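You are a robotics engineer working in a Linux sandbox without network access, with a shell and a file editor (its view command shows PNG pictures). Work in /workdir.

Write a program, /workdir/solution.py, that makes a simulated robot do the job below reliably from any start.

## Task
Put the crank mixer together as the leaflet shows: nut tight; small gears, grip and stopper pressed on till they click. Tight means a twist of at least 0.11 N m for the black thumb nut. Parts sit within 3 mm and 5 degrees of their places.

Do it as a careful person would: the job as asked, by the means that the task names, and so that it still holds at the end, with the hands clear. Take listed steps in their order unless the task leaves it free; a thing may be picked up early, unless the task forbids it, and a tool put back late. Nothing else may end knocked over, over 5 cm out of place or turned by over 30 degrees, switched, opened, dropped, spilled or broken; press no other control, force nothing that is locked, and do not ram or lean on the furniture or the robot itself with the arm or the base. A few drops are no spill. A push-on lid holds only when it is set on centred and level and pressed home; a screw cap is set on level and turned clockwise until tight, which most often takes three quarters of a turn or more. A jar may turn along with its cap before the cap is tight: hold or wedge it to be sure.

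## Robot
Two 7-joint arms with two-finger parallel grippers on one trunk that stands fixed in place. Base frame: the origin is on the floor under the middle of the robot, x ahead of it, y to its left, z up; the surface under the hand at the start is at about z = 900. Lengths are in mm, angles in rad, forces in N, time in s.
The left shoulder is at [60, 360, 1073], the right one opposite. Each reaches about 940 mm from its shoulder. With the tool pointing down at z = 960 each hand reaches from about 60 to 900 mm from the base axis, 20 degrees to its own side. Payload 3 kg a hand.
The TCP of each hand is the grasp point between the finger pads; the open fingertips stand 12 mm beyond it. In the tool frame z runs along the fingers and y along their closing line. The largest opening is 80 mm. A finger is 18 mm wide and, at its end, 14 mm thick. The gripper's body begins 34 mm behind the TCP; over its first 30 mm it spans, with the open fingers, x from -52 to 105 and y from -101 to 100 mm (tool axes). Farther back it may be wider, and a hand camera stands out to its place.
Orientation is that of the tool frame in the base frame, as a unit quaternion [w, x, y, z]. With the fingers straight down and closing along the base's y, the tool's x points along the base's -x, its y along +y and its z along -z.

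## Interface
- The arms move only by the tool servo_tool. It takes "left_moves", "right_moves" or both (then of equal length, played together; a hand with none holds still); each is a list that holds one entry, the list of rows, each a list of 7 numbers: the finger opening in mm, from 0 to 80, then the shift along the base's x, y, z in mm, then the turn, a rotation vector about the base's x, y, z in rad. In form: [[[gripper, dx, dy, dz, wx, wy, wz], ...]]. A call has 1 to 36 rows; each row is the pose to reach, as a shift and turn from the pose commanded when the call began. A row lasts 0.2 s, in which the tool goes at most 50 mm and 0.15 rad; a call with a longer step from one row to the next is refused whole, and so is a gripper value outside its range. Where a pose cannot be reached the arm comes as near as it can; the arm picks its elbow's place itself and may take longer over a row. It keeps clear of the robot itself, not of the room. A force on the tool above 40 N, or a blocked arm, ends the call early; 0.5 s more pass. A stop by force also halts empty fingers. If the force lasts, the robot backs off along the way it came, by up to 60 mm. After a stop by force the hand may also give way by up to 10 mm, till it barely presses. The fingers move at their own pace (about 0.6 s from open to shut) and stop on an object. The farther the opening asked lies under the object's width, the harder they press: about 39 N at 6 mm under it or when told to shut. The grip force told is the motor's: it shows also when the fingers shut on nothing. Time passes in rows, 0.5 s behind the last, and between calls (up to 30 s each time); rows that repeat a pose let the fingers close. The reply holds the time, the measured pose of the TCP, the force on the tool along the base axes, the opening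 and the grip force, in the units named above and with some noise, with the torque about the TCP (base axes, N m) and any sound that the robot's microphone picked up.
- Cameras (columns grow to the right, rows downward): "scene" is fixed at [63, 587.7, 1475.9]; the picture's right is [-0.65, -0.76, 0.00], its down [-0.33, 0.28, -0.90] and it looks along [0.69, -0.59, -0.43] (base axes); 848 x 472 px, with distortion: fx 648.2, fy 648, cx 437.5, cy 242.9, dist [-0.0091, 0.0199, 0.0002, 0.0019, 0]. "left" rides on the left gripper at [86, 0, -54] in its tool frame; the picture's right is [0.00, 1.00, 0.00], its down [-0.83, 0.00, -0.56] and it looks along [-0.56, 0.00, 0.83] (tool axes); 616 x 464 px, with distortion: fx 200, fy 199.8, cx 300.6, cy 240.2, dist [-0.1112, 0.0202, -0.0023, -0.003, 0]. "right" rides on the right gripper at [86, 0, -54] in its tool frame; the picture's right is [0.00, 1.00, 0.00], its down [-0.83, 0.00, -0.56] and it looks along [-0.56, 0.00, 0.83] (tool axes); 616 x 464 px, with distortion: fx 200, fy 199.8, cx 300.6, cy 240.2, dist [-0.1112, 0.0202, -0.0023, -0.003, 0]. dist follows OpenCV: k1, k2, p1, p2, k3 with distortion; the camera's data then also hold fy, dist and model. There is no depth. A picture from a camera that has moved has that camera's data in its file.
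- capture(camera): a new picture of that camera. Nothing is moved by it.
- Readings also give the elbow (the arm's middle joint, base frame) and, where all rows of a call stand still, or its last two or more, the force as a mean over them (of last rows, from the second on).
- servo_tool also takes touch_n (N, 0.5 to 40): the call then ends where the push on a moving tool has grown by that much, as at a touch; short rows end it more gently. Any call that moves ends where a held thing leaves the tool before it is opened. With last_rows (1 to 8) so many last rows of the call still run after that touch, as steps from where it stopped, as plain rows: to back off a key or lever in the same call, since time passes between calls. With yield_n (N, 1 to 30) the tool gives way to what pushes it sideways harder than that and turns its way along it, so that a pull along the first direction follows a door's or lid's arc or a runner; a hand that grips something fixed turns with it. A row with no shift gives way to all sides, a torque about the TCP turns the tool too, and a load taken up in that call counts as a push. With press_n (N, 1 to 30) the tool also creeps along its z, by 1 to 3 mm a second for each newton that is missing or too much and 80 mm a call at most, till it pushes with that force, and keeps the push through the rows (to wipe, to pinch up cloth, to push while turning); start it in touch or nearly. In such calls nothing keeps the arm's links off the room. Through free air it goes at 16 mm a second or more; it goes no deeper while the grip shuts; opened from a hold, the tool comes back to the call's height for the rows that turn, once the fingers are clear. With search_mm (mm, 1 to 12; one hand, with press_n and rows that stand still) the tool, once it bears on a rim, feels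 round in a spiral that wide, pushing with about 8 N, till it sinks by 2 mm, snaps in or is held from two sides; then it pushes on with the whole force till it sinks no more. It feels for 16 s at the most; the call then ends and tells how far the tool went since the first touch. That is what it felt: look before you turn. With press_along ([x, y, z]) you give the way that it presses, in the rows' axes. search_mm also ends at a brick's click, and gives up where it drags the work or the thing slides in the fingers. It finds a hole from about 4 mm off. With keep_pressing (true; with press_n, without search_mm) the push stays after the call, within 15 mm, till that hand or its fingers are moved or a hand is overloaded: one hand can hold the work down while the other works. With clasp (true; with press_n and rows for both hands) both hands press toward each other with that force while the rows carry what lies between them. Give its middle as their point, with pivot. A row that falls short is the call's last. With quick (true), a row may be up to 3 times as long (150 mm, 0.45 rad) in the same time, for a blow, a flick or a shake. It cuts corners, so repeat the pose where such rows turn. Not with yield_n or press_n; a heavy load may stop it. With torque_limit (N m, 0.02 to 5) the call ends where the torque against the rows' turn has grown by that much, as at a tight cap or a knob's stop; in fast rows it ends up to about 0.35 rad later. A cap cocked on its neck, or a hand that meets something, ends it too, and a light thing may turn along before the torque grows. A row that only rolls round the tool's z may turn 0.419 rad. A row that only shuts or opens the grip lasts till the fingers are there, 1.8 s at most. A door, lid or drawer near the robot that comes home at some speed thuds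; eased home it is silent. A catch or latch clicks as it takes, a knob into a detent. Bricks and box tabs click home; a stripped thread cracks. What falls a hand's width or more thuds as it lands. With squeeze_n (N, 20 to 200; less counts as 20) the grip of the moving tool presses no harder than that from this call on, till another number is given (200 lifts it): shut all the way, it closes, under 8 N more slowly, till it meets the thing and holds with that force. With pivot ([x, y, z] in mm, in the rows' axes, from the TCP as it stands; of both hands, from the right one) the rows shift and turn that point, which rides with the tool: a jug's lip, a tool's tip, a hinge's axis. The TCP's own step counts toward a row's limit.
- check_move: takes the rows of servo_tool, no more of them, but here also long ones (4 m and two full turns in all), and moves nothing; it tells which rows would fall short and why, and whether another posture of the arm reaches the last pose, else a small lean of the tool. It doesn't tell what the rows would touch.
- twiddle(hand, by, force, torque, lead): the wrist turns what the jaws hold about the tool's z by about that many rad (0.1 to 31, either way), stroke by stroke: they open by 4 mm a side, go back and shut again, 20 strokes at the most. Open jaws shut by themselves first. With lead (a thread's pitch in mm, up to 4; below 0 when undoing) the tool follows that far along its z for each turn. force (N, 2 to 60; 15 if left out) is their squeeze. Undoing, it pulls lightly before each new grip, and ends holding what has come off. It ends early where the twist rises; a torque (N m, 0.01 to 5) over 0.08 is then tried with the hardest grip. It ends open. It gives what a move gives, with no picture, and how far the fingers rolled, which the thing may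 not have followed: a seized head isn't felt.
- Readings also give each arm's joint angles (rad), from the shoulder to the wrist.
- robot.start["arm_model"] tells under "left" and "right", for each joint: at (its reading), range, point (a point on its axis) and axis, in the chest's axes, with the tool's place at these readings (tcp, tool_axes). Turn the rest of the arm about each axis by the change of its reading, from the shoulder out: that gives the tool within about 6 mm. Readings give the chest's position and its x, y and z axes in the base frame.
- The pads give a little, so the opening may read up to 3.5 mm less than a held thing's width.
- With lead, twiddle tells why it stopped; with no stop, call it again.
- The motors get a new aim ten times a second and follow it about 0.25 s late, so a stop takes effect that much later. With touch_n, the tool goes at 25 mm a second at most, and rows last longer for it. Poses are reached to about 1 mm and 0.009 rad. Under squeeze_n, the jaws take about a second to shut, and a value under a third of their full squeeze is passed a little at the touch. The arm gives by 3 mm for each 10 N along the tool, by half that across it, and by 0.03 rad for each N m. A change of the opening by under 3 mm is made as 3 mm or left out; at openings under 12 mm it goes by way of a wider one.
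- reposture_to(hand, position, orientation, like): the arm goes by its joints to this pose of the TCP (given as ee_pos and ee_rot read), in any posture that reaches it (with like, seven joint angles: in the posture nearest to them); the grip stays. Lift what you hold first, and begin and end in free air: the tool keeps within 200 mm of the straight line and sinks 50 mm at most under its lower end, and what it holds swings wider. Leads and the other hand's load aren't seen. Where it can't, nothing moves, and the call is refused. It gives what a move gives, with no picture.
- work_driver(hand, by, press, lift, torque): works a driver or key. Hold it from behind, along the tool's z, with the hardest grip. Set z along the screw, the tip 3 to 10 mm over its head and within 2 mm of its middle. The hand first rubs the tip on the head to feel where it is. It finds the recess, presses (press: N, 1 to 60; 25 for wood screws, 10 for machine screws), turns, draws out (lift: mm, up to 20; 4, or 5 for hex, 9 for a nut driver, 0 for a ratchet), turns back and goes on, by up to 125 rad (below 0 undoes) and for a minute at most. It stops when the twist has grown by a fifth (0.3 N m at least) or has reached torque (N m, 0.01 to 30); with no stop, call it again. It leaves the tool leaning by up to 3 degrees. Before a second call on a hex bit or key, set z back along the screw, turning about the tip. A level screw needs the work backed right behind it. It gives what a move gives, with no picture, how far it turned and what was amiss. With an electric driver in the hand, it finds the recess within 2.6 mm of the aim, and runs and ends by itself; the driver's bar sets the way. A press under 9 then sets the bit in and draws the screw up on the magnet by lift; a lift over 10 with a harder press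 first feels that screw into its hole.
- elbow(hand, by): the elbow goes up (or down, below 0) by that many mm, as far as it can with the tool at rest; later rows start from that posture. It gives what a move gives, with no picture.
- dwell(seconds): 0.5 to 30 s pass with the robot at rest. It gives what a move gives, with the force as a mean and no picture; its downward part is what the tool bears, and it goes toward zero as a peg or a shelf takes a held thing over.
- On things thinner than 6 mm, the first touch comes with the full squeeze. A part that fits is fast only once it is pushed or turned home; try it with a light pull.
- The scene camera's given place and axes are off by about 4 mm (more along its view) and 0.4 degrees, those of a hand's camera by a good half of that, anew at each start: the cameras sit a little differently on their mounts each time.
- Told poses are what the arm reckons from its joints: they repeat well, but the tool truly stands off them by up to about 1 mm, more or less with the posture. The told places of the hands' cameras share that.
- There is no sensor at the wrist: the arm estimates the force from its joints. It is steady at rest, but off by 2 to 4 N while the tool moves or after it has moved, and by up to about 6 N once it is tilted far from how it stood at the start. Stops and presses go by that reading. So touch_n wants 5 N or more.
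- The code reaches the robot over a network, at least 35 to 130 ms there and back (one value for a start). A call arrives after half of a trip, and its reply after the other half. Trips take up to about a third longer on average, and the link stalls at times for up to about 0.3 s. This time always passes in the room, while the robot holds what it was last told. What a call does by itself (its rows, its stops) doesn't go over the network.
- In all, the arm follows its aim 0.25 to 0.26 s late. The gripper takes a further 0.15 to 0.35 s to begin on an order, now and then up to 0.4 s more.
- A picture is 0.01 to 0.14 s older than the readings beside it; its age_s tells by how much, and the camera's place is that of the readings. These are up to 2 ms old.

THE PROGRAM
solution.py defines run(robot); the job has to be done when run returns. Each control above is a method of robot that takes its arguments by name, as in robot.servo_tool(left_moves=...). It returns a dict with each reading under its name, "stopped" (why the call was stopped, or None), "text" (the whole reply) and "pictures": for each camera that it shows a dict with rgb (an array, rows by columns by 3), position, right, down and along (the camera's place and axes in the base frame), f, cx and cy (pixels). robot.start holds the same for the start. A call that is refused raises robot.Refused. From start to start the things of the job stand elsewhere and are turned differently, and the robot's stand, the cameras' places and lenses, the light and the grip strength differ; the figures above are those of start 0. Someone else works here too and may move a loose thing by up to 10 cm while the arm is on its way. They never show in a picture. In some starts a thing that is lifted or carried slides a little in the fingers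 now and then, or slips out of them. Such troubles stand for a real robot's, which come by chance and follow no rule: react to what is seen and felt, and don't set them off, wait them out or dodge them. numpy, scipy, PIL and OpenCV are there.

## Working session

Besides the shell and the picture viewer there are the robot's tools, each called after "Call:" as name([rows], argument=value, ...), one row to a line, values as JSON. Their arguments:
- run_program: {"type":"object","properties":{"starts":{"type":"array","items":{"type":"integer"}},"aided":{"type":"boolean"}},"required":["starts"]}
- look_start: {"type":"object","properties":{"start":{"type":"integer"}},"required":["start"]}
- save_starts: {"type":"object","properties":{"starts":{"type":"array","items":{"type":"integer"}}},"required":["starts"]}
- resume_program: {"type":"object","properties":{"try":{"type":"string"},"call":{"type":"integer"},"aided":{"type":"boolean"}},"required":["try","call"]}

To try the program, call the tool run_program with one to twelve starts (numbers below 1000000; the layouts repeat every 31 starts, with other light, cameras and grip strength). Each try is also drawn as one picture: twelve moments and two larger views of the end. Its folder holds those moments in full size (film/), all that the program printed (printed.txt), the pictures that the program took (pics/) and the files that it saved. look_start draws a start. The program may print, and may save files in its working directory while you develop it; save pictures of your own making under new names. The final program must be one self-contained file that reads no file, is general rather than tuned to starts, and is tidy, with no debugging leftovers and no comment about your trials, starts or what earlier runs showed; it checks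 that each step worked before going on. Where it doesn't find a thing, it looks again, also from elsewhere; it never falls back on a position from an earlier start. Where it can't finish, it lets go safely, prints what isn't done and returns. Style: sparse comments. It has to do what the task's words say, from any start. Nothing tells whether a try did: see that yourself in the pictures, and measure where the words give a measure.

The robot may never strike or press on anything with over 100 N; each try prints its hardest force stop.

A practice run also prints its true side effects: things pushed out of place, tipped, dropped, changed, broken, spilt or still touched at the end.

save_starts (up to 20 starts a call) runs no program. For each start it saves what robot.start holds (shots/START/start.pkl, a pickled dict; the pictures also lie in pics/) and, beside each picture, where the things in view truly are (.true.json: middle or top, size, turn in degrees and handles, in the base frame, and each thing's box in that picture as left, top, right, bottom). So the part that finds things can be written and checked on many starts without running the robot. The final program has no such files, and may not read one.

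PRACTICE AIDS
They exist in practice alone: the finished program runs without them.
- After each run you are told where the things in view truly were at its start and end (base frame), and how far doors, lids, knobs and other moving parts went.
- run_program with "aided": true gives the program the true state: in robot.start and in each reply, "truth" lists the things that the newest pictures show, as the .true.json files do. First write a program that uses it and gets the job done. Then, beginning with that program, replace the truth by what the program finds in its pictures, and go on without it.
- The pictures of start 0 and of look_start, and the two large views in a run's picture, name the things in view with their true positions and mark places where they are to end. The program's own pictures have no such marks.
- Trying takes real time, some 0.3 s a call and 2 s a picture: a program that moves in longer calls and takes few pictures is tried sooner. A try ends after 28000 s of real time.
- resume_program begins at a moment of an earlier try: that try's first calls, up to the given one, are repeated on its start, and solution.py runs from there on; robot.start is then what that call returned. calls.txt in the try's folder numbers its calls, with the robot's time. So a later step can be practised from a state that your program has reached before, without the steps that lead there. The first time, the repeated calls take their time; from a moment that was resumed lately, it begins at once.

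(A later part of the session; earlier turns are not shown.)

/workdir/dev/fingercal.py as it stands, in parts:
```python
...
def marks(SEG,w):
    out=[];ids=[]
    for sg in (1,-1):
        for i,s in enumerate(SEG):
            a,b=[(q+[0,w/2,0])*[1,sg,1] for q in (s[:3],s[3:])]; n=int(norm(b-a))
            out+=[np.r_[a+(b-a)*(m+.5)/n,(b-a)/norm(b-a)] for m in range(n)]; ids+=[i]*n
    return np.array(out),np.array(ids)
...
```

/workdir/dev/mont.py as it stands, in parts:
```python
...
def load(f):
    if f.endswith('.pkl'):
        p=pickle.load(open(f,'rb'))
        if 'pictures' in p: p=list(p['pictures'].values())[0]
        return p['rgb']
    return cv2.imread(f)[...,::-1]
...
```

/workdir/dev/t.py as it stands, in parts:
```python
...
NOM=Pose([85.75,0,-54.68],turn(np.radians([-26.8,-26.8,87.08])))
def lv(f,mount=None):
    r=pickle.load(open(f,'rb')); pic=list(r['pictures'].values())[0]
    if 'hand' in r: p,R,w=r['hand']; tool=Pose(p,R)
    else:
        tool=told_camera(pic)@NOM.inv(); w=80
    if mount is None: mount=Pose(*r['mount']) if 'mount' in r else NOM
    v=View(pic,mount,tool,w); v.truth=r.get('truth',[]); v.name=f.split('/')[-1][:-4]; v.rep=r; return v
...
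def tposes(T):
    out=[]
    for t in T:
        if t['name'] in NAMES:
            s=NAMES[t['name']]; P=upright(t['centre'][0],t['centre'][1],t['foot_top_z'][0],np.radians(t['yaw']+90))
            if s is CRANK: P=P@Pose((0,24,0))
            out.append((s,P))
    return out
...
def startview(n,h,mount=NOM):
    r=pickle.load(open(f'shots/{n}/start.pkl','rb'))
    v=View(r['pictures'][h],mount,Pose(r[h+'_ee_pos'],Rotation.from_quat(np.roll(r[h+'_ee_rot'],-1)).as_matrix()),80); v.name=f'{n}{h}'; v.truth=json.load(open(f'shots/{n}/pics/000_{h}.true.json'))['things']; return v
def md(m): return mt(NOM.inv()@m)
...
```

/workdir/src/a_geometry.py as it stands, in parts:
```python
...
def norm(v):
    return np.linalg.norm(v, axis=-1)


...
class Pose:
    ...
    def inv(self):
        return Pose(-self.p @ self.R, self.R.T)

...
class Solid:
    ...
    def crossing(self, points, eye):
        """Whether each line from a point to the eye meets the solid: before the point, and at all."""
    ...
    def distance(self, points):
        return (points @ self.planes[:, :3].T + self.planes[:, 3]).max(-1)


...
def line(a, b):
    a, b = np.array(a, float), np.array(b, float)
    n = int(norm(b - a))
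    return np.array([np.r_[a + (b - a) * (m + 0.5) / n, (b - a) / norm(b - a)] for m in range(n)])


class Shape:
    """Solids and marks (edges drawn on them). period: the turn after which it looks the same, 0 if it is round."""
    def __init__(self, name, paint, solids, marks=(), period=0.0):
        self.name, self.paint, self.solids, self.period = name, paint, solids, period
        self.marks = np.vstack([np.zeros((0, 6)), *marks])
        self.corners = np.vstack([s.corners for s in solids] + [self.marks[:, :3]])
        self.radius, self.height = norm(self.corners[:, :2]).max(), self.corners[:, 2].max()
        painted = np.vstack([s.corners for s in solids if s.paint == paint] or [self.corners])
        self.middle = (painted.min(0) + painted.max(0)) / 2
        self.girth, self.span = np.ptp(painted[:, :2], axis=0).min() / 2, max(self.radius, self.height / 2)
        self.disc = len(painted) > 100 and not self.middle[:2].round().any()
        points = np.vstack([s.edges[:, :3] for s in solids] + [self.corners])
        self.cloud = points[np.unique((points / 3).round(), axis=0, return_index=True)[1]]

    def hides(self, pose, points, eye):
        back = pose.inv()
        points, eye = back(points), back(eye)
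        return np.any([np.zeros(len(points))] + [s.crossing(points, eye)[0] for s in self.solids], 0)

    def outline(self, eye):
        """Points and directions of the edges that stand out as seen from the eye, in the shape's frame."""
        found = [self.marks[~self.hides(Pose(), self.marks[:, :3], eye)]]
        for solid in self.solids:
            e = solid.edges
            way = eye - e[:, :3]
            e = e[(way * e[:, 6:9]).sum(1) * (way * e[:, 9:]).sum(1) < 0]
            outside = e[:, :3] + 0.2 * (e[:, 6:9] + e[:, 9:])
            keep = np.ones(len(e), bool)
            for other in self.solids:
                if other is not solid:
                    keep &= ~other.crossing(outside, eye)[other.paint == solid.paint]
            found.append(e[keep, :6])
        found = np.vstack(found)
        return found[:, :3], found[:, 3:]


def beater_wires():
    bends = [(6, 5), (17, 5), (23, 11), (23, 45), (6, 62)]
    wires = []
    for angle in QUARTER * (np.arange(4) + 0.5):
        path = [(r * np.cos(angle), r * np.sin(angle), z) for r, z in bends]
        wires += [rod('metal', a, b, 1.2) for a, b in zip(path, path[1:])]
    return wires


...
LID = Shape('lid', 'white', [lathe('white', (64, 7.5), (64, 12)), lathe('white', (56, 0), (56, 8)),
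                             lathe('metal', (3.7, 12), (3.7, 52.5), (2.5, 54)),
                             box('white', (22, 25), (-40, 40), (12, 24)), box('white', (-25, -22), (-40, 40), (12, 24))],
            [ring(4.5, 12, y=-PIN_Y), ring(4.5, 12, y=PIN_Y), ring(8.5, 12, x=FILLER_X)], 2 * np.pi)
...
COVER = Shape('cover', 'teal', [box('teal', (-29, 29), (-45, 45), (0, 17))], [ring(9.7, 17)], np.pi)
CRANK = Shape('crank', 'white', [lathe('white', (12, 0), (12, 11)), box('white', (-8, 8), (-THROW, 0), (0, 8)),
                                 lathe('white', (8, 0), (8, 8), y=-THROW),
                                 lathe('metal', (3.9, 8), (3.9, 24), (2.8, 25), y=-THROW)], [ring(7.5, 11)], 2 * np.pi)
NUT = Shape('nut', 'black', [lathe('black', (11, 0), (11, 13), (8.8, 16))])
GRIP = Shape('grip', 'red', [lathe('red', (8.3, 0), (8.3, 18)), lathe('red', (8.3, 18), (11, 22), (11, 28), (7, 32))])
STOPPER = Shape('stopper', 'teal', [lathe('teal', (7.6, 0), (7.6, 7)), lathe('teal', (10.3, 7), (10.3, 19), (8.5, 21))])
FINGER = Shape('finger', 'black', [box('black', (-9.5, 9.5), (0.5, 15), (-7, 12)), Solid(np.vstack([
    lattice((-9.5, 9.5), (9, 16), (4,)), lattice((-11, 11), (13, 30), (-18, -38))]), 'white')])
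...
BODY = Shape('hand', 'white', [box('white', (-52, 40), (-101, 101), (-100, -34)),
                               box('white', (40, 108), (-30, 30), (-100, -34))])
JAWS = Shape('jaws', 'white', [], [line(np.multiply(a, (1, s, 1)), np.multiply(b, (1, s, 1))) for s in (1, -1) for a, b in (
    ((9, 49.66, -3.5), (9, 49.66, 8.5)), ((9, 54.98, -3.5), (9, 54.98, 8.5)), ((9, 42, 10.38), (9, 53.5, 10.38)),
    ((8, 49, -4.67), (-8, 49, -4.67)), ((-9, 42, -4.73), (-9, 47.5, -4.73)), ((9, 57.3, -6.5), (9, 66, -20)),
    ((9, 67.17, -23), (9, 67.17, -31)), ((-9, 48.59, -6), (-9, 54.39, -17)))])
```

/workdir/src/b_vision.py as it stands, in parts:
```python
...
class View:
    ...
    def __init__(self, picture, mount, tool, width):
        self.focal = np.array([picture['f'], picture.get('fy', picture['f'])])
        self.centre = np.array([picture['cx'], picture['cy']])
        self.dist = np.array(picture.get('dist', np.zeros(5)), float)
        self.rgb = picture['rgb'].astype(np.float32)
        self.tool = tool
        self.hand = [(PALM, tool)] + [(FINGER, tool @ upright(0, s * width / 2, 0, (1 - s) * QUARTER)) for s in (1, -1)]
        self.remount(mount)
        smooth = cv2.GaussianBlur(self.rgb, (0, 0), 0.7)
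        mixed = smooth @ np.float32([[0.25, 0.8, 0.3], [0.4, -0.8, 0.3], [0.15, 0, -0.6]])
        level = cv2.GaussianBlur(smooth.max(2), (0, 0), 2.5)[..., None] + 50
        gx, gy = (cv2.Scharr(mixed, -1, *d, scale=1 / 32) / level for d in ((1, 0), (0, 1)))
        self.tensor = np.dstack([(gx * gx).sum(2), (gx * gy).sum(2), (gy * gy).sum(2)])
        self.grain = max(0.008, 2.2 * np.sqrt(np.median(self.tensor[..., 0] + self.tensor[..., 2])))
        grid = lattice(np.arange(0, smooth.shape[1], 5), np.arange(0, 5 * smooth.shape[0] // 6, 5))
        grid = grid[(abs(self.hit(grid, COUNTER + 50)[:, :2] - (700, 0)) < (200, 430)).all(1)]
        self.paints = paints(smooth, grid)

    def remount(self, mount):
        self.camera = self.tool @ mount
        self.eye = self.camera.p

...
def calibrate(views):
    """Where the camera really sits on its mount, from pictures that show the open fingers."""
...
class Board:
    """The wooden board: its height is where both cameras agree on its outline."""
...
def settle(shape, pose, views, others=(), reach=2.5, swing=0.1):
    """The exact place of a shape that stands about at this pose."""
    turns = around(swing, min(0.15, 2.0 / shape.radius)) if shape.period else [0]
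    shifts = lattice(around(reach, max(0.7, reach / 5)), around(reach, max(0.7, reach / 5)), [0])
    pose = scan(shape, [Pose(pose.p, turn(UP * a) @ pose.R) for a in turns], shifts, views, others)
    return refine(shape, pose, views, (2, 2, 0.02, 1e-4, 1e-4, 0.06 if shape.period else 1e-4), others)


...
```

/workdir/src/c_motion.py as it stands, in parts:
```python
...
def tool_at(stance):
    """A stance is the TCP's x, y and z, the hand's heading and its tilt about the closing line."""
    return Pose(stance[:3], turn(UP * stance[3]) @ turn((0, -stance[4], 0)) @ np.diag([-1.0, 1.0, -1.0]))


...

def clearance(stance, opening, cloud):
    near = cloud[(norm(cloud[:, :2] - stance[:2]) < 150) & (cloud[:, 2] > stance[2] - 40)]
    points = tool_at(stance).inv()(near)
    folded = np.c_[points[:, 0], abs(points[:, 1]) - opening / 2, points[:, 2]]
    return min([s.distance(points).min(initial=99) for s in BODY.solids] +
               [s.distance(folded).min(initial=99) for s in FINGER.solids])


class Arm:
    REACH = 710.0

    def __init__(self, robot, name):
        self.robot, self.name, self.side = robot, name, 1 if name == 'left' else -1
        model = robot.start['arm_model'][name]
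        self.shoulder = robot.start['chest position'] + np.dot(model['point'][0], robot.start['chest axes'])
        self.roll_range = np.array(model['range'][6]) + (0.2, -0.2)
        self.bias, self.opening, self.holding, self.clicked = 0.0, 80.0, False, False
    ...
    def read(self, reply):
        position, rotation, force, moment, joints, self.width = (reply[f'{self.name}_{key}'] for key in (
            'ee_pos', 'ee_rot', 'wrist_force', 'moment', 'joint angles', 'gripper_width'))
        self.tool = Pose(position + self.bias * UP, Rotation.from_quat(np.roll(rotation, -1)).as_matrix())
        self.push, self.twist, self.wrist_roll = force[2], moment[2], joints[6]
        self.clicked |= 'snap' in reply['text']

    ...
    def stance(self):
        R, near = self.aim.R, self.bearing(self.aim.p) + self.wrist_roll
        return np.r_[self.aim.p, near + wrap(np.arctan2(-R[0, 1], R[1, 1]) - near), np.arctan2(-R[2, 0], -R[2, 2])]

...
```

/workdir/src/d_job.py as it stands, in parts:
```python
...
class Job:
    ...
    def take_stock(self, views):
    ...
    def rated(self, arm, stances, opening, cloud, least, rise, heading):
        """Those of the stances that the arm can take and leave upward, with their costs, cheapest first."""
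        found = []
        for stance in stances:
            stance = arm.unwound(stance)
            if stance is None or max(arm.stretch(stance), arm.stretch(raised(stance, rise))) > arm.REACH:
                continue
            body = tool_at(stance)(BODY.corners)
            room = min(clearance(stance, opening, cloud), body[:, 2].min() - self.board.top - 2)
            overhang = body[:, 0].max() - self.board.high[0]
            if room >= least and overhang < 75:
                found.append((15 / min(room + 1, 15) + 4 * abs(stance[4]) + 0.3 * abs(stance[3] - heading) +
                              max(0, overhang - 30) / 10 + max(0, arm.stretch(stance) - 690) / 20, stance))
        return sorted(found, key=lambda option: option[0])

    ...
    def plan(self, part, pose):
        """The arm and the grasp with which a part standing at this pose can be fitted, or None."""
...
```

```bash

        yaw, start = self.base.yaw, arm.tool.p[2]
        self.base = upright(*(arm.tool @ nut.held).p[:2], self.board.top, yaw)
        left = 2 * np.pi * THREAD / LEAD - 1.0
        while left > 0.01:
            stroke = min(left, room())
            arm.roll(-stroke, press_n=4)
            left -= stroke
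            trace(f'stroke {left:.1f}', arm, arm.tool.p[2] - start)  # DEV
            self.regrip(arm, start - THREAD + (left + 1) * LEAD / (2 * np.pi) + 2 * (left < 0.01))
        for step in range(40):
            if room() < 0.5:
                self.regrip(arm, start - THREAD + 2)
            arm.press(18, rows=5 if arm.push < 12 else 1)
            arm.roll(-1.3 if step == 0 else -0.4, rate=0.1, rest=3, press_n=18)
            twists = [arm.twist]
            for _ in range(3):
                arm.roll(-0.06, rest=3, press_n=18)
                twists.append(arm.twist)
            trace(f'tighten {twists}', arm, arm.tool.p[2] - start)  # DEV
            if np.mean(twists) > 0.19:
                break
        else:
            raise Trouble('the nut does not come tight')
        arm.ease()
        arm.jaws(34, squeeze_n=200)
        self.let_go(arm, 34, 30)
        self.track_mixer(arm.look())
        self.lid_turn = float(np.clip(self.lid_turn + wrap(self.base.yaw - yaw), -LID_PLAY, LID_PLAY))

    def press_home(self, part):
        """Presses on the part's top with the shut fingers till it clicks."""
        arm = self.active
        top = self.seat(part)((0, 0, part.shape.height + TIP))
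        stances = [np.r_[top, heading, 0] for heading in arm.stance[3] + HEADINGS]
        cloud = self.obstacles()
        options = self.rated(arm, stances, 0, cloud[norm((cloud - top)[:, :2]) > 12], 0.5, 10, arm.stance[3])
        if not options:
            raise Trouble('there is no room to press it')
        stance = options[0][1]
        arm.jaws(0)
        self.travel(arm, raised(stance, 12)) if abs(stance[3] - arm.stance[3]) > 0.1 else arm.go(raised(stance, 12))
        arm.go(raised(stance, -4), touch_n=6)
        trace('top', arm, arm.tool.p[2] - stance[2])  # DEV
        if -2 < arm.tool.p[2] - stance[2] < 8:
            for force in (20, 30):
                if not arm.clicked:
                    arm.press(force)
                    trace(f'press {force}', arm, arm.tool.p[2] - stance[2])  # DEV
            if not arm.clicked:
                arm.go(raised(arm.stance, -8), touch_n=6)
        arm.go(raised(stance, 25))
        if not arm.clicked:
            raise Trouble('it did not click')

    def check_fitted(self, part):
        arm = self.active
        view = arm.look()
        self.track_mixer(view)
        if part in (self.crank, self.grip):
            self.track_crank(view)
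        seat, others = self.seat(part), self.things(part)
        pose = settle(part.shape, seat, [view], others, reach=3, swing=QUARTER / 2 if part.shape is BEATER else 0.1)
        note('fitted', part.shape, pose, view, others)  # DEV

    def finish(self, part):
        if part.clicks:
            self.press_home(part)
        self.check_fitted(part)
        part.done = True

    def recover(self, trouble):
        """Frees the hand after a step that failed, and looks afresh where something is not as it was."""
        arm, part = self.active, self.load
        if part and arm.holding and not part.fitted:
            stance = carrying(part.held, part.pose.p, arm.stance[3]) if part.shape is BEATER else \
                self.free_spot(arm, part, part.held, part.pose.p)
            if stance is None:
                raise Trouble('there is no room to put it down')
            self.put_down(arm, part, stance)
        elif part:
            self.let_go(arm, part.opening)
            trouble = Lost()
        if isinstance(trouble, Lost):
            self.survey()

    def assemble(self, part):
        for _ in range(8):
            try:
                if not part.fitted:
                    self.fit(part)
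                return self.finish(part)
            except Trouble as trouble:
                print(f'{part.shape.name}: {trouble}')
                self.recover(trouble)
        raise Trouble(f'the {part.shape.name} could not be fitted')

    def inspect(self):
        arm = self.active
        arm.opening = 40
        x, y = self.base.p[:2] + (15, -15)
        self.travel(arm, np.array([x, y, self.board.top + 178, 0.3, 0]))
        view = arm.look()
        yaw = self.base.yaw
        self.track_mixer(view)
        self.track_crank(view)
        return wrap(self.base.yaw - yaw)

    def swing(self, handle, by):
        """Grips a fitted part and carries it round the mixer's axis."""
        cloud, seat = self.obstacles(), self.seat(handle)
        options = [(cost + (arm is not self.active), arm, stance) for arm in self.arms
                   for cost, stance in self.grasps(arm, handle, seat, TILTS[:3], cloud)]
        if not options:
            raise Trouble(f'the {handle.shape.name} is out of reach')
        _, arm, stance = min(options, key=lambda option: option[0])
        self.use(arm)
        arm.opening = handle.opening
        self.travel(arm, raised(stance, 20))
        self.close_on(arm, stance, handle.width)
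        arc = [np.r_[self.base.p + turn(UP * a) @ (stance[:3] - self.base.p), stance[3] + a, stance[4]]
               for a in np.linspace(0, by, 4)[1:]]
        arm.go(*arc, touch_n=15)
        self.let_go(arm, handle.width + 12, 35)

    def square_up(self):
        """Turning the nut drags the lid and the crank round: they are turned back."""
        self.inspect()
        for _ in range(6):
            trace(f'square lid {np.degrees(self.lid_turn):.1f} crank {np.degrees(self.crank_turn):.1f}', self.active)  # DEV
            if abs(self.lid_turn) > np.radians(1.8):
                self.swing(self.stopper, -self.lid_turn)
            elif abs(self.crank_turn + self.lid_turn / 2) > np.radians(1.8):
                self.swing(self.grip, -self.crank_turn - self.lid_turn / 2)
            else:
                return
            self.lid_turn = float(np.clip(self.lid_turn + self.inspect(), -LID_PLAY, LID_PLAY))
        raise Trouble('the lid and the crank do not stay square')

    def withdraw(self):
        if self.load:
            self.let_go(self.active, self.load.opening)
        if self.active:
            self.park(self.active)


def run(robot):
    job = Job(robot)
    try:
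        job.prepare()
        for part in job.parts:
            job.assemble(part)
        job.square_up()
        print('The mixer is assembled.')
    except (Trouble, robot.Refused) as trouble:
        print(f'Stopped: {trouble}. Not fitted:', ', '.join(part.shape.name for part in job.parts if not part.done) or 'none')
    job.withdraw()
E
python3 - <<'E'
s=open('/workdir/src/a_geometry.py').read()
s=s.replace('''    """A step did not work."""
''','''    """A step did not work."""


class Lost(Trouble):
    """Something is not where it was thought to be."""
''')
s=s.replace('''        self.disc = len''','''        self.girth, self.span = np.ptp(painted[:, :2], axis=0).min() / 2, max(self.radius, self.height / 2)
        self.disc = len''')
open('/workdir/src/a_geometry.py','w').write(s)
s=open('/workdir/src/d_job.py').read()
s=s.replace("raise Trouble('the jar has been slid into reach', quiet=True)","self.place_jar(tries - 1)").replace("def place_jar(self):","def place_jar(self, tries=3):").replace("        if self.lid.fitted:\n            return\n        here","        if self.lid.fitted or not tries:\n            return\n        here")
open('/workdir/src/d_job.py','w').write(s)
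E
cat > dev/hooks.py <<'E'


# DEV hooks
import pickle, time, traceback
np.set_printoptions(precision=2, suppress=True, linewidth=200)
_NAMES = {'mixer jar': JAR, 'wire beater': BEATER, 'geared lid': LID, 'large yellow gear': WHEEL, 'gear cover': COVER, 'white crank': CRANK, 'small red gear': PINION, 'black thumb nut': NUT, 'red crank grip': GRIP, 'teal stopper': STOPPER}
_S = {'n': 0, 'clock': 0, 'job': None, 'truth': []}
def _tposes(T):
    out = []
    for t in T:
        if t['name'] in _NAMES and 'yaw' in t:
            s = _NAMES[t['name']]; P = upright(t['centre'][0], t['centre'][1], t['foot_top_z'][0], np.radians(t['yaw'] + 90))
            if s is CRANK: P = P @ Pose((0, 23.5, 0))
            P.t = t; out.append((s, P))
    return out
def _true(shape, pose, T):
    c = [p for s, p in _tposes(T) if s is shape]
    return min(c, key=lambda p: norm(p.p - pose.p)) if c else None
def _err(shape, pose, T, tool=None):
    t = _true(shape, pose, T)
    if not t: return f'at {pose.p.round(1)} yaw {np.degrees(pose.yaw):.1f}'
    d = pose.p - t.p
    if tool is not None:
        h = tool.R[:, 1]; d = np.array([d[0] * h[1] - d[1] * h[0], d[0] * h[0] + d[1] * h[1], d[2]])
    return f'err {d.round(1)}' + (f' yaw {np.degrees(wrap(pose.yaw - t.yaw, shape.period)):.1f}' if shape.period else '') + (f" tilt {t.t['tilt']}" if t.t['tilt'] > 1 else '')
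def note(tag, shape, pose, view, others):
    print(f"   #{view.n} {tag} {shape.name} L{likeness(view, shape, pose, others) if shape.paint != 'metal' else 0:.2f} q{quality(shape, pose, [view], others):.2f}", _err(shape, pose, view.truth, view.tool))
def _six(a, b):
    d = a @ b.inv(); return f'{(a.p - b.p).round(1)} pitch {np.degrees(rotvec(d.R)[1]):.1f}'
def note_hold(part, view, fit, a, b, steady, slid, has):
    print(f"   #{view.n} hold q{fit:.2f} steady q{a:.2f} {_six(steady, part.reference[1])} loose q{b:.2f} {_six(slid, part.reference[1])}", 'SLID' * bool(has), _err(part.shape, view.tool @ part.held, view.truth, view.tool))
def note_aim(part, seat, arm):
    print('   aim off', ((arm.tool @ part.held).p - seat.p)[:2].round(1), 'stance', arm.stance.round(2))
def trace(tag, arm, v=None):
    print(f" t{_S['clock']:.0f} {arm.name} {tag}" + (f' dz {v:.1f} F{arm.push} w{arm.width}' if v is not None else '') + ' CLICK' * arm.clicked)
_read = Arm.read
def read(self, reply):
    _read(self, reply); _S['clock'] = reply['clock']
    extra = [l for l in reply['text'].split('\n') if not any(l.startswith(k) for k in ('clock', 'left_', 'right_', 'chest', 'left joints', 'right joints')) and 'as much as was asked' not in l]
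    if extra and reply['clock'] > 0: print(f"   t{reply['clock']} !", *[e[:200] for e in extra])
Arm.read = read
def look(self):
    rep = self.robot.capture(camera=self.name)
    v = View(rep['pictures'][self.name], self.mount, self.tool, self.width); v.truth = rep.get('truth') or []; v.n = _S['n']
    job = _S['job']; rep['hand'] = (self.tool.p, self.tool.R, self.width); rep['mount'] = (self.mount.p, self.mount.R)
    rep['things'] = [(s.name, p.p, p.R) for s, p in job.things()]; rep['top'] = job.board.top
    rep['load'] = job.load and (job.load.shape.name, job.load.held.p, job.load.held.R)
    pickle.dump(rep, open(f"p{_S['n']:03d}_{self.name}.pkl", 'wb')); _S['n'] += 1
    return v
Arm.look = look
_stock = Job.take_stock
def take_stock(self, views):
    t = time.process_time(); m = _stock(self, views); T = [t for v in views for t in v.truth]
    print(f'stock top {self.board.top:.1f} bias {self.arms[1].bias:.1f} missing {m} cpu {time.process_time() - t:.0f}:', '; '.join(f'{s.name} {_err(s, p, T)}' for s, p in self.things()))
    return m
Job.take_stock = take_stock
_init = Job.__init__
def init(self, robot):
    _S['job'] = self; _init(self, robot)
Job.__init__ = init
E
cat > dev/build.py <<'E'
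import glob,sys,re
src=''.join(open(f).read() for f in sorted(glob.glob('/workdir/src/[a-z]_*.py')))
if 'final' in sys.argv:
    src=''.join(l for l in src.splitlines(True) if not l.rstrip().endswith('# DEV'))
else:
    src+=open('/workdir/dev/hooks.py').read()
    for f in sys.argv[1:]: src+='\n'+open(f).read()
compile(src,'solution.py','exec')
open('/workdir/solution.py','w').write(src)
print(len(src.splitlines()),'lines')
E
cat > /tmp/only.py <<'E'
def run(robot):
    job = Job(robot); t=time.time()
    job.prepare(); print('real', time.time()-t, 'sim', _S['clock'])
    for a in job.arms: print(a.mount.p, np.degrees(rotvec(a.mount.R)))
    for p in job.parts:
        t=time.time(); pl=job.plan(p,p.pose); print(p.shape.name, pl and (pl[0].name, pl[1]), round(time.time()-t,1)); p.fitted=True
    job.withdraw()
E
python3 dev/build.py /tmp/only.py && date
```

```text
1423 lines
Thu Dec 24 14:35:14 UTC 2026
```

Call:
run_program(starts=[2,3,5,8], aided=true)

```text
start 2: the program ran to its end; ended at 59 s after 16 calls; force stops 0; side effects: none; picture: runs/014_start2/film.png
truly, at the start (base frame, mm): mixer jar middle [660.0, 40.0, 1010.0], turned -90.0 degrees; wire beater middle [785.0, 165.0, 1013.0], turned -90.0 degrees; wire beater middle [700.0, 165.0, 1013.0], turned -90.0 degrees; geared lid middle [730.0, 315.0, 991.0], turned -90.0 degrees; large yellow gear middle [590.0, 200.0, 979.0], turned -90.0 degrees; gear cover middle [755.0, -120.0, 973.0], turned -90.0 degrees; white crank middle [615.0, -119.0, 976.0], turned -90.0 degrees; small red gear middle [590.0, 355.0, 970.0], turned -90.0 degrees; small red gear middle [590.0, 290.0, 970.0], turned -90.0 degrees; black thumb nut middle [615.0, -230.0, 972.0], turned -90.0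 degrees; red crank grip middle [755.0, -230.0, 980.0], turned -90.0 degrees; teal stopper middle [685.0, -295.0, 974.0], turned -90.0 degrees; pastry board middle [685.0, 40.0, 942.0], turned -90.0 degrees; kitchen scale tare button middle [664.0, 465.0, 919.0], slid to -0.0 (shut 0.0, open 2.0)
truly, at the end (base frame, mm): mixer jar middle [660.0, 40.0, 1010.0], turned -90.0 degrees; wire beater middle [785.0, 165.0, 1013.0], turned -90.0 degrees; wire beater middle [700.0, 165.0, 1013.0], turned -90.0 degrees; geared lid middle [730.0, 315.0, 991.0], turned -90.0 degrees; large yellow gear middle [590.0, 200.0, 979.0], turned -90.0 degrees; gear cover middle [755.0, -120.0, 973.0], turned -90.0 degrees; white crank middle [615.0, -119.0, 976.0], turned -90.0 degrees; small red gear middle [590.0, 355.0, 970.0], turned -90.0 degrees; small red gear middle [590.0, 290.0, 970.0], turned -90.0 degrees; black thumb nut middle [615.0, -230.0, 972.0], turned -90.0 degrees; red crank grip middle [755.0, -230.0, 980.0], turned -90.0 degrees; teal stopper middle [685.0, -295.0, 974.0], turned -90.0 degrees; kitchen scale tare button middle [664.0, 465.0, 919.0], slid to -0.0 (shut 0.0, open 2.0); pastry board middle [685.0, 40.0, 942.0], turned -90.0 degrees; kitchen scale middle [750.0, 520.0, 909.0], turned -90.0 degrees
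truly, parts that move: kitchen scale tare button slides from 0 (shut) to 2 (open) mm: -0 at the start, -0 to -0 on the way, -0 at the end; dial turns from 0 (shut) to 355 (open) degrees: 0 at the start, 0 to 0 on the way, 0 at the end
calib q 0.56
calib q 0.69
   t5.2 ! head pan, tilt: [0.061, 0.59]
   t9.6 ! head pan, tilt: [0.061, 0.59]
   t11.4 ! head pan, tilt: [0.061, 0.59]
   t14.0 ! head pan, tilt: [0.061, 0.59]
   t16.2 ! head pan, tilt: [0.061, 0.59]
calib q 0.6
   t19.1 ! head pan, tilt: [0.061, 0.59]
   t23.0 ! head pan, tilt: [0.061, 0.59]
   t27.0 ! head pan, tilt: [0.061, 0.59]
   t28.7 ! head pan, tilt: [0.061, 0.59]
   t30.5 ! head pan, tilt: [0.061, 0.59]
   t32.8 ! head pan, tilt: [0.061, 0.59]
calib q 0.7
stock top 964.2 bias -0.7 missing [] cpu 14: jar err [-1.6 -0.1  0.2] yaw -0.7; beater err [-1.  -0.6  0.2] yaw -0.8; beater err [-0.2 -0.8  0.2] yaw 3.9; lid err [-1.8 -0.5  0.2] yaw 0.2; small gear err [-0.9  0.2  0.2]; small gear err [-0.9  0.3  0.2]; large gear err [-1.3  0.3  0.2]; cover err [-1.  -0.7  0.2] yaw -0.3; crank err [-0.7  0.1  0.2] yaw 0.1; nut err [-1.3 -0.2  0.2]; grip err [-1.7 -1.1  0.2]; stopper err [-1.5 -0.9  0.2]
real 73.69133520126343 sim 32.8
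[ 89.8   -0.12 -55.99] [-26.84 -26.7   87.24]
[ 83.94   1.89 -54.93] [-26.62 -26.65  87.17]
beater ('left', array([ 699.02,  164.43, 1042.7 ,   -0.26,    0.  ])) 2.4
beater ('left', array([ 784.8 ,  164.25, 1042.7 ,    0.  ,    0.  ])) 0.5
lid ('left', array([ 728.24,  314.48, 1004.2 ,    0.  ,    0.  ])) 0.2
small gear ('left', array([589.05, 290.23, 983.41,  -0.79,   0.15])) 4.0
small gear ('left', array([589.11, 355.32, 983.41,  -0.79,  -0.15])) 4.3
large gear ('right', array([588.67, 200.32, 994.7 ,  -1.05,   0.  ])) 2.2
cover ('right', array([ 753.98, -120.69,  979.2 ,    1.57,    0.  ])) 0.0
crank ('right', array([614.3 , -95.39, 978.2 ,   1.57,   0.  ])) 0.1
nut ('right', array([ 613.69, -230.17,  980.2 ,    0.  ,    0.  ])) 0.1
grip ('right', array([ 753.29, -231.14,  993.2 ,    0.  ,    0.  ])) 0.2
stopper ('right', array([ 683.46, -295.89,  989.32,    0.  ,    0.3 ])) 5.2
   t59.0 ! head pan, tilt: [0.061, 0.59]

start 3: the program ran to its end; ended at 62 s after 17 calls; force stops 0; side effects: none; picture: runs/014_start3/film.png
truly, at the start (base frame, mm): mixer jar middle [660.0, 90.0, 1010.0], turned -90.0 degrees; wire beater middle [785.0, 215.0, 1013.0], turned -90.0 degrees; wire beater middle [700.0, 215.0, 1013.0], turned -90.0 degrees; geared lid middle [730.0, 365.0, 991.0], turned -90.0 degrees; large yellow gear middle [590.0, 250.0, 979.0], turned -90.0 degrees; gear cover middle [755.0, -70.0, 973.0], turned -90.0 degrees; white crank middle [615.0, -69.0, 976.0], turned -90.0 degrees; small red gear middle [590.0, 405.0, 970.0], turned -90.0 degrees; small red gear middle [590.0, 340.0, 970.0], turned -90.0 degrees; black thumb nut middle [615.0, -180.0, 972.0], turned -90.0 degrees; red crank grip middle [755.0, -180.0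, 980.0], turned -90.0 degrees; teal stopper middle [685.0, -245.0, 974.0], turned -90.0 degrees; pastry board middle [685.0, 90.0, 942.0], turned -90.0 degrees
truly, at the end (base frame, mm): mixer jar middle [660.0, 90.0, 1010.0], turned -90.0 degrees; wire beater middle [785.0, 215.0, 1013.0], turned -90.0 degrees; wire beater middle [700.0, 215.0, 1013.0], turned -90.0 degrees; geared lid middle [730.0, 365.0, 991.0], turned -90.0 degrees; large yellow gear middle [590.0, 250.0, 979.0], turned -90.0 degrees; gear cover middle [755.0, -70.0, 973.0], turned -90.0 degrees; white crank middle [615.0, -69.0, 976.0], turned -90.0 degrees; small red gear middle [590.0, 405.0, 970.0], turned -90.0 degrees; small red gear middle [590.0, 340.0, 970.0], turned -90.0 degrees; black thumb nut middle [615.0, -180.0, 972.0], turned -90.0 degrees; red crank grip middle [755.0, -180.0, 980.0], turned -90.0 degrees; teal stopper middle [685.0, -245.0, 974.0], turned -90.0 degrees; pastry board middle [685.0, 90.0, 942.0], turned -90.0 degrees
truly, parts that move: kitchen scale tare button slides from 0 (shut) to 2 (open) mm: -0 at the start, -0 to -0 on the way, -0 at the end; dial turns from 0 (shut) to 355 (open) degrees: 0 at the start, 0 to 0 on the way, 0 at the end
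calib q 0.63
calib q 0.73
calib q 0.66
calib q 0.73
stock top 964.2 bias 0.0 missing [] cpu 16: jar err [-1.9 -0.3  0.2] yaw -0.6; beater err [-2.1 -1.1  0.2] yaw -1.0; beater err [-2.1 -1.2  0.2] yaw 4.2; lid err [-3.2 -1.1  0.2] yaw 0.1; small gear err [-2.3 -0.4  0.2]; small gear err [-2.2 -0.5  0.2]; large gear err [-2.3 -0.9  0.2]; cover err [-1.3 -0.4  0.2] yaw -0.1; crank err [-0.9  0.2  0.2] yaw 0.2; nut err [-0.9 -0.2  0.2]; grip err [-1.3 -0.4  0.2]; stopper err [-1.  -0.7  0.2]
real 85.06687831878662 sim 34.3
[ 87.04   0.7  -60.21] [-26.76 -26.44  87.3 ]
[ 87.2   -0.68 -55.43] [-26.78 -26.76  87.07]
beater ('left', array([ 697.87,  213.94, 1042.7 ,   -0.26,    0.  ])) 1.9
beater ('left', array([ 782.91,  213.84, 1042.7 ,   -0.26,    0.  ])) 0.4
lid ('left', array([ 726.8,  363.9, 1004.2,    0. ,    0. ])) 0.2
small gear ('left', array([587.71, 339.62, 983.41,  -0.79,   0.15])) 3.1
small gear ('left', array([587.83, 404.54, 983.41,  -0.79,  -0.15])) 2.2
large gear ('left', array([587.66, 249.08, 994.7 ,  -1.05,   0.  ])) 0.7
cover ('right', array([753.7 , -70.42, 979.2 ,   1.57,   0.  ])) 0.0
crank ('right', array([614.14, -45.3 , 978.2 ,   1.58,   0.  ])) 0.0
nut ('left', array([ 614.14, -180.22,  980.2 ,   -0.26,    0.  ])) 0.2
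grip ('right', array([ 753.72, -180.44,  993.2 ,    0.  ,    0.  ])) 0.1
stopper ('right', array([ 683.98, -245.69,  989.32,    0.  ,    0.3 ])) 2.4

start 5: the program ran to its end; ended at 63 s after 16 calls; force stops 0; side effects: none; picture: runs/014_start5/film.png
truly, at the start (base frame, mm): mixer jar middle [660.0, -10.0, 1010.0], turned -90.0 degrees; wire beater middle [785.0, 115.0, 1013.0], turned -90.0 degrees; wire beater middle [700.0, 115.0, 1013.0], turned -90.0 degrees; geared lid middle [730.0, 265.0, 991.0], turned -90.0 degrees; large yellow gear middle [590.0, 150.0, 979.0], turned -90.0 degrees; gear cover middle [755.0, -170.0, 973.0], turned -90.0 degrees; white crank middle [615.0, -169.0, 976.0], turned -90.0 degrees; small red gear middle [590.0, 305.0, 970.0], turned -90.0 degrees; small red gear middle [590.0, 240.0, 970.0], turned -90.0 degrees; black thumb nut middle [615.0, -280.0, 972.0], turned -90.0 degrees; red crank grip middle [755.0, -280.0, 980.0], turned -90.0 degrees; teal stopper middle [685.0, -345.0, 974.0], turned -90.0 degrees; pastry board middle [685.0, -10.0, 942.0], turned -90.0 degrees
truly, at the end (base frame, mm): mixer jar middle [660.0, -10.0, 1010.0], turned -90.0 degrees; wire beater middle [785.0, 115.0, 1013.0], turned -90.0 degrees; wire beater middle [700.0, 115.0, 1013.0], turned -90.0 degrees; geared lid middle [730.0, 265.0, 991.0], turned -90.0 degrees; large yellow gear middle [590.0, 150.0, 979.0], turned -90.0 degrees; gear cover middle [755.0, -170.0, 973.0], turned -90.0 degrees; white crank middle [615.0, -169.0, 976.0], turned -90.0 degrees; small red gear middle [590.0, 305.0, 970.0], turned -90.0 degrees; small red gear middle [590.0, 240.0, 970.0], turned -90.0 degrees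; black thumb nut middle [615.0, -280.0, 972.0], turned -90.0 degrees; red crank grip middle [755.0, -280.0, 980.0], turned -90.0 degrees; teal stopper middle [685.0, -345.0, 974.0], turned -90.0 degrees; kitchen scale tare button middle [664.0, 415.0, 919.0], slid to -0.0 (shut 0.0, open 2.0); kitchen scale middle [750.0, 470.0, 909.0], turned -90.0 degrees; silicone spatula middle [590.0, 670.0, 906.0], turned -90.0 degrees
truly, parts that move: kitchen scale tare button slides from 0 (shut) to 2 (open) mm: -0 at the start, -0 to -0 on the way, -0 at the end; dial turns from 0 (shut) to 355 (open) degrees: 0 at the start, 0 to 0 on the way, 0 at the end
calib q 0.64
calib q 0.69
calib q 0.66
calib q 0.69
stock top 964.3 bias -0.3 missing [] cpu 16: jar err [-1.5 -0.7  0.3] yaw -0.4; beater err [-1.5 -1.4  0.3] yaw 0.7; beater err [-1.2 -1.7  0.3] yaw 3.4; lid err [-1.4 -1.6  0.3] yaw 0.1; small gear err [-0.6 -0.8  0.3]; small gear err [-0.4 -0.9  0.3]; large gear err [-1.3 -0.5  0.3]; cover err [-1.8 -1.1  0.3] yaw -0.2; crank err [-1.1 -0.3  0.3] yaw 0.2; nut err [-1.6 -0.8  0.3]; grip err [-2.2 -1.4  0.3]; stopper err [-1.9 -1.3  0.3]
real 81.42095065116882 sim 34.5
[ 83.98   0.44 -50.75] [-26.75 -26.72  87.28]
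[ 89.1   -1.29 -57.28] [-26.8  -26.85  87.11]
beater ('left', array([ 698.52,  113.59, 1042.8 ,   -0.26,    0.  ])) 1.9
beater ('left', array([ 783.75,  113.27, 1042.8 ,   -0.26,    0.  ])) 0.4
lid ('left', array([ 728.57,  263.38, 1004.29,    0.  ,    0.  ])) 0.2
small gear ('left', array([589.42, 239.19, 982.3 ,  -0.79,   0.  ])) 3.8
small gear ('left', array([589.55, 304.07, 982.3 ,  -0.79,   0.  ])) 3.5
large gear ('right', array([588.65, 149.51, 994.8 ,  -1.05,   0.  ])) 1.5
cover ('right', array([ 753.18, -171.15,  979.3 ,    1.57,    0.  ])) 0.0
crank ('right', array([ 613.95, -145.77,  978.3 ,    1.57,    0.  ])) 0.0
nut ('right', array([ 613.39, -280.77,  980.3 ,    0.  ,    0.  ])) 0.0
grip ('right', array([ 752.79, -281.42,  993.3 ,    0.  ,    0.  ])) 0.1
stopper ('right', array([ 683.15, -346.27,  989.42,    0.  ,    0.3 ])) 3.2

start 8: the program ran to its end; ended at 58 s after 16 calls; force stops 0; side effects: none; picture: runs/014_start8/film.png
truly, at the start (base frame, mm): mixer jar middle [710.0, 40.0, 1010.0], turned -90.0 degrees; wire beater middle [835.0, 165.0, 1013.0], turned -90.0 degrees; wire beater middle [750.0, 165.0, 1013.0], turned -90.0 degrees; geared lid middle [780.0, 315.0, 991.0], turned -90.0 degrees; large yellow gear middle [640.0, 200.0, 979.0], turned -90.0 degrees; gear cover middle [805.0, -120.0, 973.0], turned -90.0 degrees; white crank middle [665.0, -119.0, 976.0], turned -90.0 degrees; small red gear middle [640.0, 355.0, 970.0], turned -90.0 degrees; small red gear middle [640.0, 290.0, 970.0], turned -90.0 degrees; black thumb nut middle [665.0, -230.0, 972.0], turned -90.0 degrees; red crank grip middle [805.0, -230.0, 980.0], turned -90.0 degrees; teal stopper middle [735.0, -295.0, 974.0], turned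 -90.0 degrees; pastry board middle [735.0, 40.0, 942.0], turned -90.0 degrees; kitchen scale tare button middle [714.0, 465.0, 919.0], slid to -0.0 (shut 0.0, open 2.0)
truly, at the end (base frame, mm): mixer jar middle [710.0, 40.0, 1010.0], turned -90.0 degrees; wire beater middle [835.0, 165.0, 1013.0], turned -90.0 degrees; wire beater middle [750.0, 165.0, 1013.0], turned -90.0 degrees; geared lid middle [780.0, 315.0, 991.0], turned -90.0 degrees; large yellow gear middle [640.0, 200.0, 979.0], turned -90.0 degrees; gear cover middle [805.0, -120.0, 973.0], turned -90.0 degrees; white crank middle [665.0, -119.0, 976.0], turned -90.0 degrees; small red gear middle [640.0, 355.0, 970.0], turned -90.0 degrees; small red gear middle [640.0, 290.0, 970.0], turned -90.0 degrees; black thumb nut middle [665.0, -230.0, 972.0], turned -90.0 degrees; red crank grip middle [805.0, -230.0, 980.0], turned -90.0 degrees; teal stopper middle [735.0, -295.0, 974.0], turned -90.0 degrees; kitchen scale tare button middle [714.0, 465.0, 919.0], slid to -0.0 (shut 0.0, open 2.0)
truly, parts that move: kitchen scale tare button slides from 0 (shut) to 2 (open) mm: -0 at the start, -0 to -0 on the way, -0 at the end; dial turns from 0 (shut) to 355 (open) degrees: 0 at the start, 0 to 0 on the way, 0 at the end
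calib q 0.53
calib q 0.66
calib q 0.58
calib q 0.67
stock top 964.4 bias 0.8 missing [] cpu 15: jar err [-2.9 -0.3  0.4] yaw -0.4; beater err [-3.1 -1.2  0.4] yaw -0.6; beater err [-3.3 -1.3  0.4] yaw 3.1; lid err [-2.9 -1.9  0.4] yaw 0.1; small gear err [-2.  -0.8  0.4]; small gear err [-1.9 -0.9  0.4]; large gear err [-2.3 -0.9  0.4]; cover err [-2.8  0.   0.4] yaw -0.1; crank err [-2.1  0.7  0.4] yaw 0.2; nut err [-2.2  0.2  0.4]; grip err [-2.8 -0.   0.4]; stopper err [-2.2 -0.3  0.4]
real 78.53696918487549 sim 33.4
[ 86.77  -0.94 -55.85] [-26.6  -26.62  86.95]
[ 87.74   1.55 -56.43] [-26.87 -26.64  87.25]
beater ('left', array([ 746.95,  163.77, 1042.9 ,   -0.26,    0.  ])) 1.5
beater ('left', array([ 831.73,  163.68, 1044.11,   -0.26,    0.15])) 0.2
lid ('left', array([ 777.09,  313.12, 1004.4 ,    0.  ,    0.  ])) 0.2
small gear ('left', array([637.99, 289.19, 982.4 ,  -0.79,   0.  ])) 2.7
small gear ('left', array([638.1 , 354.07, 982.4 ,  -0.79,   0.  ])) 3.4
large gear ('left', array([637.7 , 199.15, 994.9 ,  -1.05,   0.  ])) 1.3
cover ('right', array([ 802.21, -119.97,  980.61,   -1.57,   -0.15])) 0.0
crank ('right', array([662.94, -94.82, 979.61,   1.57,   0.15])) 0.0
nut None 0.1
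grip ('right', array([ 802.17, -230.04,  993.4 ,    0.  ,    0.  ])) 0.2
stopper ('right', array([ 732.81, -295.3 ,  989.52,    0.  ,    0.3 ])) 3.5
```

```bash
ls /workdir/runs
```

```text
002_start1
004_start0
005_start15
006_start15
007_start27
008_start0
009_start0
010_start0
011_start0
012_start0
013_start0
014_start2
014_start3
014_start5
014_start8
```

```bash
cd /workdir && sed -i "s/self.centre = np.array(\[picture\['cx'\], picture\['cy'\]\])/self.centre = np.array([picture['cx'], picture['cy']]) - 0.5/; /calib q/d" src/b_vision.py && cat > /tmp/s.py <<'E'
exec(open('/workdir/dev/t.py').read())
D=[]
for n in range(34):
  for h in('left','right'):
    v=startview(n,h); D.append(md(calibrate([v])))
D=np.array(D); print('mean',D.mean(0),'se',D.std(0)/8.2)
# survey pictures
for n in (2,3,5,8):
  for h,fs in (('left',(0,1)),('right',(2,3))):
    V=[lv(f'runs/014_start{n}/p00{i}_{h}.pkl',NOM) for i in fs]; m=calibrate(V)
    E=[]
    for v in V:
        v.remount(m); T=tposes(v.truth)
        for s,p in T:
            if s in (LID,COVER,NUT,STOPPER,GRIP,CRANK) and norm((p.p-v.eye)[:2])<230:
                O=[x for x in T if x[1] is not p]; E.append((settle(s,p,[v],O,reach=3.5).p-p.p)[:2])
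    print(n,h,md(m),np.mean(E,0),np.std(E,0),len(E))
E
python3 /tmp/s.py
```

```text
mean [-0.06 -0.6  -0.57  0.03 -0.    0.02] se [0.17 0.17 0.32 0.   0.01 0.01]
2 left [-0.4  -2.74 -3.36  0.11  0.03  0.13] [-1.47  0.33] [0. 0.] 1
2 right [ 1.63  1.31  0.8   0.17 -0.03  0.02] [-0.33 -0.15] [0.4  0.45] 7
3 left [ 0.61  1.64 -5.17  0.16  0.06  0.21] [-1.94 -0.41] [0. 0.] 1
3 right [-0.8  -1.   -1.39  0.06 -0.04  0.01] [-0.48 -0.18] [0.21 0.44] 7
5 left [ 0.01 -0.98  4.29  0.1   0.03  0.11] [-0.99 -0.51] [0. 0.] 1
5 right [-1.62 -1.5  -4.01  0.01 -0.    0.  ] [-1.04 -0.45] [0.24 0.38] 7
8 left [-0.95 -0.52 -1.43  0.15 -0.07 -0.14] [-1.43 -1.4 ] [0. 0.] 1
8 right [ 1.38 -0.89 -2.69  0.12  0.05  0.18] [-1.81  0.29] [0.16 0.41] 7
```

```bash
cd /workdir && python3 - <<'E'
s=open('src/a_geometry.py').read()
a=s.index("JAWS = Shape(")
s=s[:a]+'''JAWS = Shape('jaws', 'white', [], [line(np.multiply(a, (1, s, 1)), np.multiply(b, (1, s, 1))) for s in (1, -1) for a, b in (
    ((8.2, 49.66, -3.4), (8.2, 49.66, 8.6)), ((8.2, 54.98, -3.4), (8.2, 54.98, 8.6)), ((8.2, 42, 10.5), (8.2, 53.5, 10.5)),
    ((7.2, 49, -4.55), (-8.8, 49, -4.55)), ((-9.8, 42, -4.6), (-9.8, 47.5, -4.6)), ((8.2, 57.3, -6.4), (8.2, 66, -19.9)),
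    ((8.2, 67.17, -23), (8.2, 67.17, -31)), ((-9.8, 48.59, -5.9), (-9.8, 54.39, -16.9)))])
'''
open('src/a_geometry.py','w').write(s)
s=open('src/d_job.py').read()
s=s.replace("15 / min(room + 1, 15)","15 / min(room + 3, 15)")
open('src/d_job.py','w').write(s)
s=open('dev/hooks.py').read()
s=s.replace("'right joints'))","'right joints', 'head pan'))")
s=s.replace("_NAMES = {","""import builtins
_log = open('log.txt', 'w')
def print(*a):
    builtins.print(*a, file=_log, flush=True)
    if a and isinstance(a[0], str) and not a[0].startswith((' ', 'stock')): builtins.print(*a)
_NAMES = {""",1)
open('dev/hooks.py','w').write(s)
E
cat > /tmp/s.py <<'E'
exec(open('/workdir/dev/t.py').read())
import cProfile,pstats
n=8
V=[lv(f) for f in sorted(glob.glob(f'runs/014_start{n}/p00*.pkl'))]
class Rb: start=pickle.load(open(f'shots/{n}/start.pkl','rb'))
j=Job(Rb); j.board=Board([a.first_view for a in j.arms]); j.board.top=964; j.active=j.arms[0]
pr=cProfile.Profile(); pr.enable(); print(j.take_stock(V)); 
for p in j.parts: j.plan(p,p.pose); p.fitted=True
pr.disable(); pstats.Stats(pr).sort_stats('cumtime').print_stats(22)
E
python3 /tmp/s.py | cut -c1-150 | grep -v '^$'
```

```text
[]
         8742798 function calls (8741717 primitive calls) in 29.391 seconds
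   Ordered by: cumulative time
   List reduced from 212 to 22 due to restriction <22>
   ncalls  tottime  percall  cumtime  percall filename:lineno(function)
        1    0.001    0.001   21.177   21.177 /workdir/src/d_job.py:132(take_stock)
       79    0.009    0.000   15.869    0.201 /workdir/src/b_vision.py:245(settle)
       79    0.281    0.004   13.187    0.167 /workdir/src/b_vision.py:127(scan)
        9    0.001    0.000   12.978    1.442 /workdir/src/d_job.py:133(best_of)
     2763    0.089    0.000   12.839    0.005 /workdir/src/b_vision.py:110(edges_in)
       71    0.001    0.000   12.014    0.169 /workdir/src/d_job.py:135(<genexpr>)
       36    0.056    0.002   12.013    0.334 /workdir/src/b_vision.py:253(find_painted)
   215194    6.095    0.000   10.257    0.000 /workdir/src/a_geometry.py:101(crossing)
   865766    8.391    0.000    8.391    0.000 {method 'reduce' of 'numpy.ufunc' objects}
       11    0.006    0.001    8.213    0.747 /workdir/src/d_job.py:279(plan)
     2763    0.719    0.000    8.174    0.003 /workdir/src/a_geometry.py:171(outline)
        1    0.134    0.134    7.902    7.902 /workdir/src/b_vision.py:273(find_beaters)
      488    0.060    0.000    7.864    0.016 /workdir/src/d_job.py:239(rated)
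      466    0.006    0.000    7.276    0.016 /workdir/src/d_job.py:270(fittings)
      466    0.006    0.000    7.256    0.016 /workdir/src/d_job.py:260(placings)
     7409    0.946    0.000    6.527    0.001 /workdir/src/c_motion.py:29(clearance)
    18208    0.107    0.000    4.525    0.000 /workdir/src/a_geometry.py:166(hides)
   254942    0.103    0.000    4.363    0.000 {method 'max' of 'numpy.ndarray' objects}
     2763    0.122    0.000    4.046    0.001 /workdir/src/b_vision.py:55(shows)
    29636    0.797    0.000    3.924    0.000 /workdir/src/a_geometry.py:111(distance)
   279048    0.215    0.000    3.483    0.000 /workdir/src/a_geometry.py:36(norm)
```

```bash
cd /workdir && python3 - <<'E'
s=open('src/a_geometry.py').read()
s=s.replace('''        points, eye = back(points), back(eye)
        return np.any([np.zeros(len(points))] + [s.crossing(points, eye)[0] for s in self.solids], 0)
''','''        points, eye, hidden = back(points), back(eye), np.zeros(len(points), bool)
        way = points - eye
        near = norm(np.cross(way, self.centre - eye)) < self.size * norm(way)
        if near.any():
            hidden[near] = np.any([s.crossing(points[near], eye)[0] for s in self.solids], 0)
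        return hidden
''')
s=s.replace('''        painted = np.vstack(''','''        self.centre = (self.corners.min(0) + self.corners.max(0)) / 2
        self.size = norm(self.corners - self.centre).max() if solids else 0
        painted = np.vstack(''')
a=s.index("        found = [self.marks[~self.hides"); b=s.index("def beater_wires")
s=s[:a]+'''        e = self.edges
        way = eye - e[:, :3]
        turning = (way * e[:, 6:9]).sum(1) * (way * e[:, 9:]).sum(1) < 0
        e, owner = e[turning], self.owner[turning]
        outside, keep = e[:, :3] + 0.2 * (e[:, 6:9] + e[:, 9:]), np.ones(len(e), bool)
        tone = np.array([s.paint for s in self.solids])[owner]
        for i, solid in enumerate(self.solids):
            before, at_all = solid.crossing(outside, eye)
            keep &= (owner == i) | ~np.where(tone == solid.paint, at_all, before)
        found = np.vstack([self.marks[~self.hides(Pose(), self.marks[:, :3], eye)], e[keep, :6]])
        return found[:, :3], found[:, 3:]


'''+s[b:]
s=s.replace('''        points = np.vstack([s.edges[:, :3] for s in solids] + [self.corners])
''','''        self.edges = np.vstack([np.zeros((0, 12))] + [s.edges for s in solids])
        self.owner = np.repeat(np.arange(len(solids)), [len(s.edges) for s in solids])
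        points = np.vstack([self.edges[:, :3], self.corners])
''')
open('src/a_geometry.py','w').write(s)
s=open('src/c_motion.py').read()
a=s.index("def clearance"); b=s.index("class Arm")
s=s[:a]+'''def clearance(stance, opening, cloud):
    points = tool_at(stance).inv()(cloud[cloud[:, 2] > stance[2] - 30])
    points = points[(abs(points[:, :2]) < 125).all(1)]
    folded = np.c_[points[:, 0], abs(points[:, 1]) - opening / 2, points[:, 2]]
    return min([s.distance(points[points[:, 2] < -18]).min(initial=99) for s in BODY.solids] +
               [s.distance(folded[(abs(folded) < (26, 45, 40)).all(1)]).min(initial=99) for s in FINGER.solids])


'''+s[b:]
open('src/c_motion.py','w').write(s)
E
python3 /tmp/s.py | cut -c1-150 | grep -v '^$' | head -12; python3 dev/build.py
```

```text
[]
         6693022 function calls (6691269 primitive calls) in 18.689 seconds
   Ordered by: cumulative time
   List reduced from 222 to 22 due to restriction <22>
   ncalls  tottime  percall  cumtime  percall filename:lineno(function)
        1    0.001    0.001   14.778   14.778 /workdir/src/d_job.py:132(take_stock)
        9    0.001    0.000   12.074    1.342 /workdir/src/d_job.py:133(best_of)
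       71    0.001    0.000   11.201    0.158 /workdir/src/d_job.py:135(<genexpr>)
       36    0.057    0.002   11.200    0.311 /workdir/src/b_vision.py:253(find_painted)
       79    0.009    0.000    9.955    0.126 /workdir/src/b_vision.py:245(settle)
       79    0.273    0.003    8.357    0.106 /workdir/src/b_vision.py:127(scan)
     2763    0.086    0.000    6.620    0.002 /workdir/src/b_vision.py:110(edges_in)
1425 lines
```

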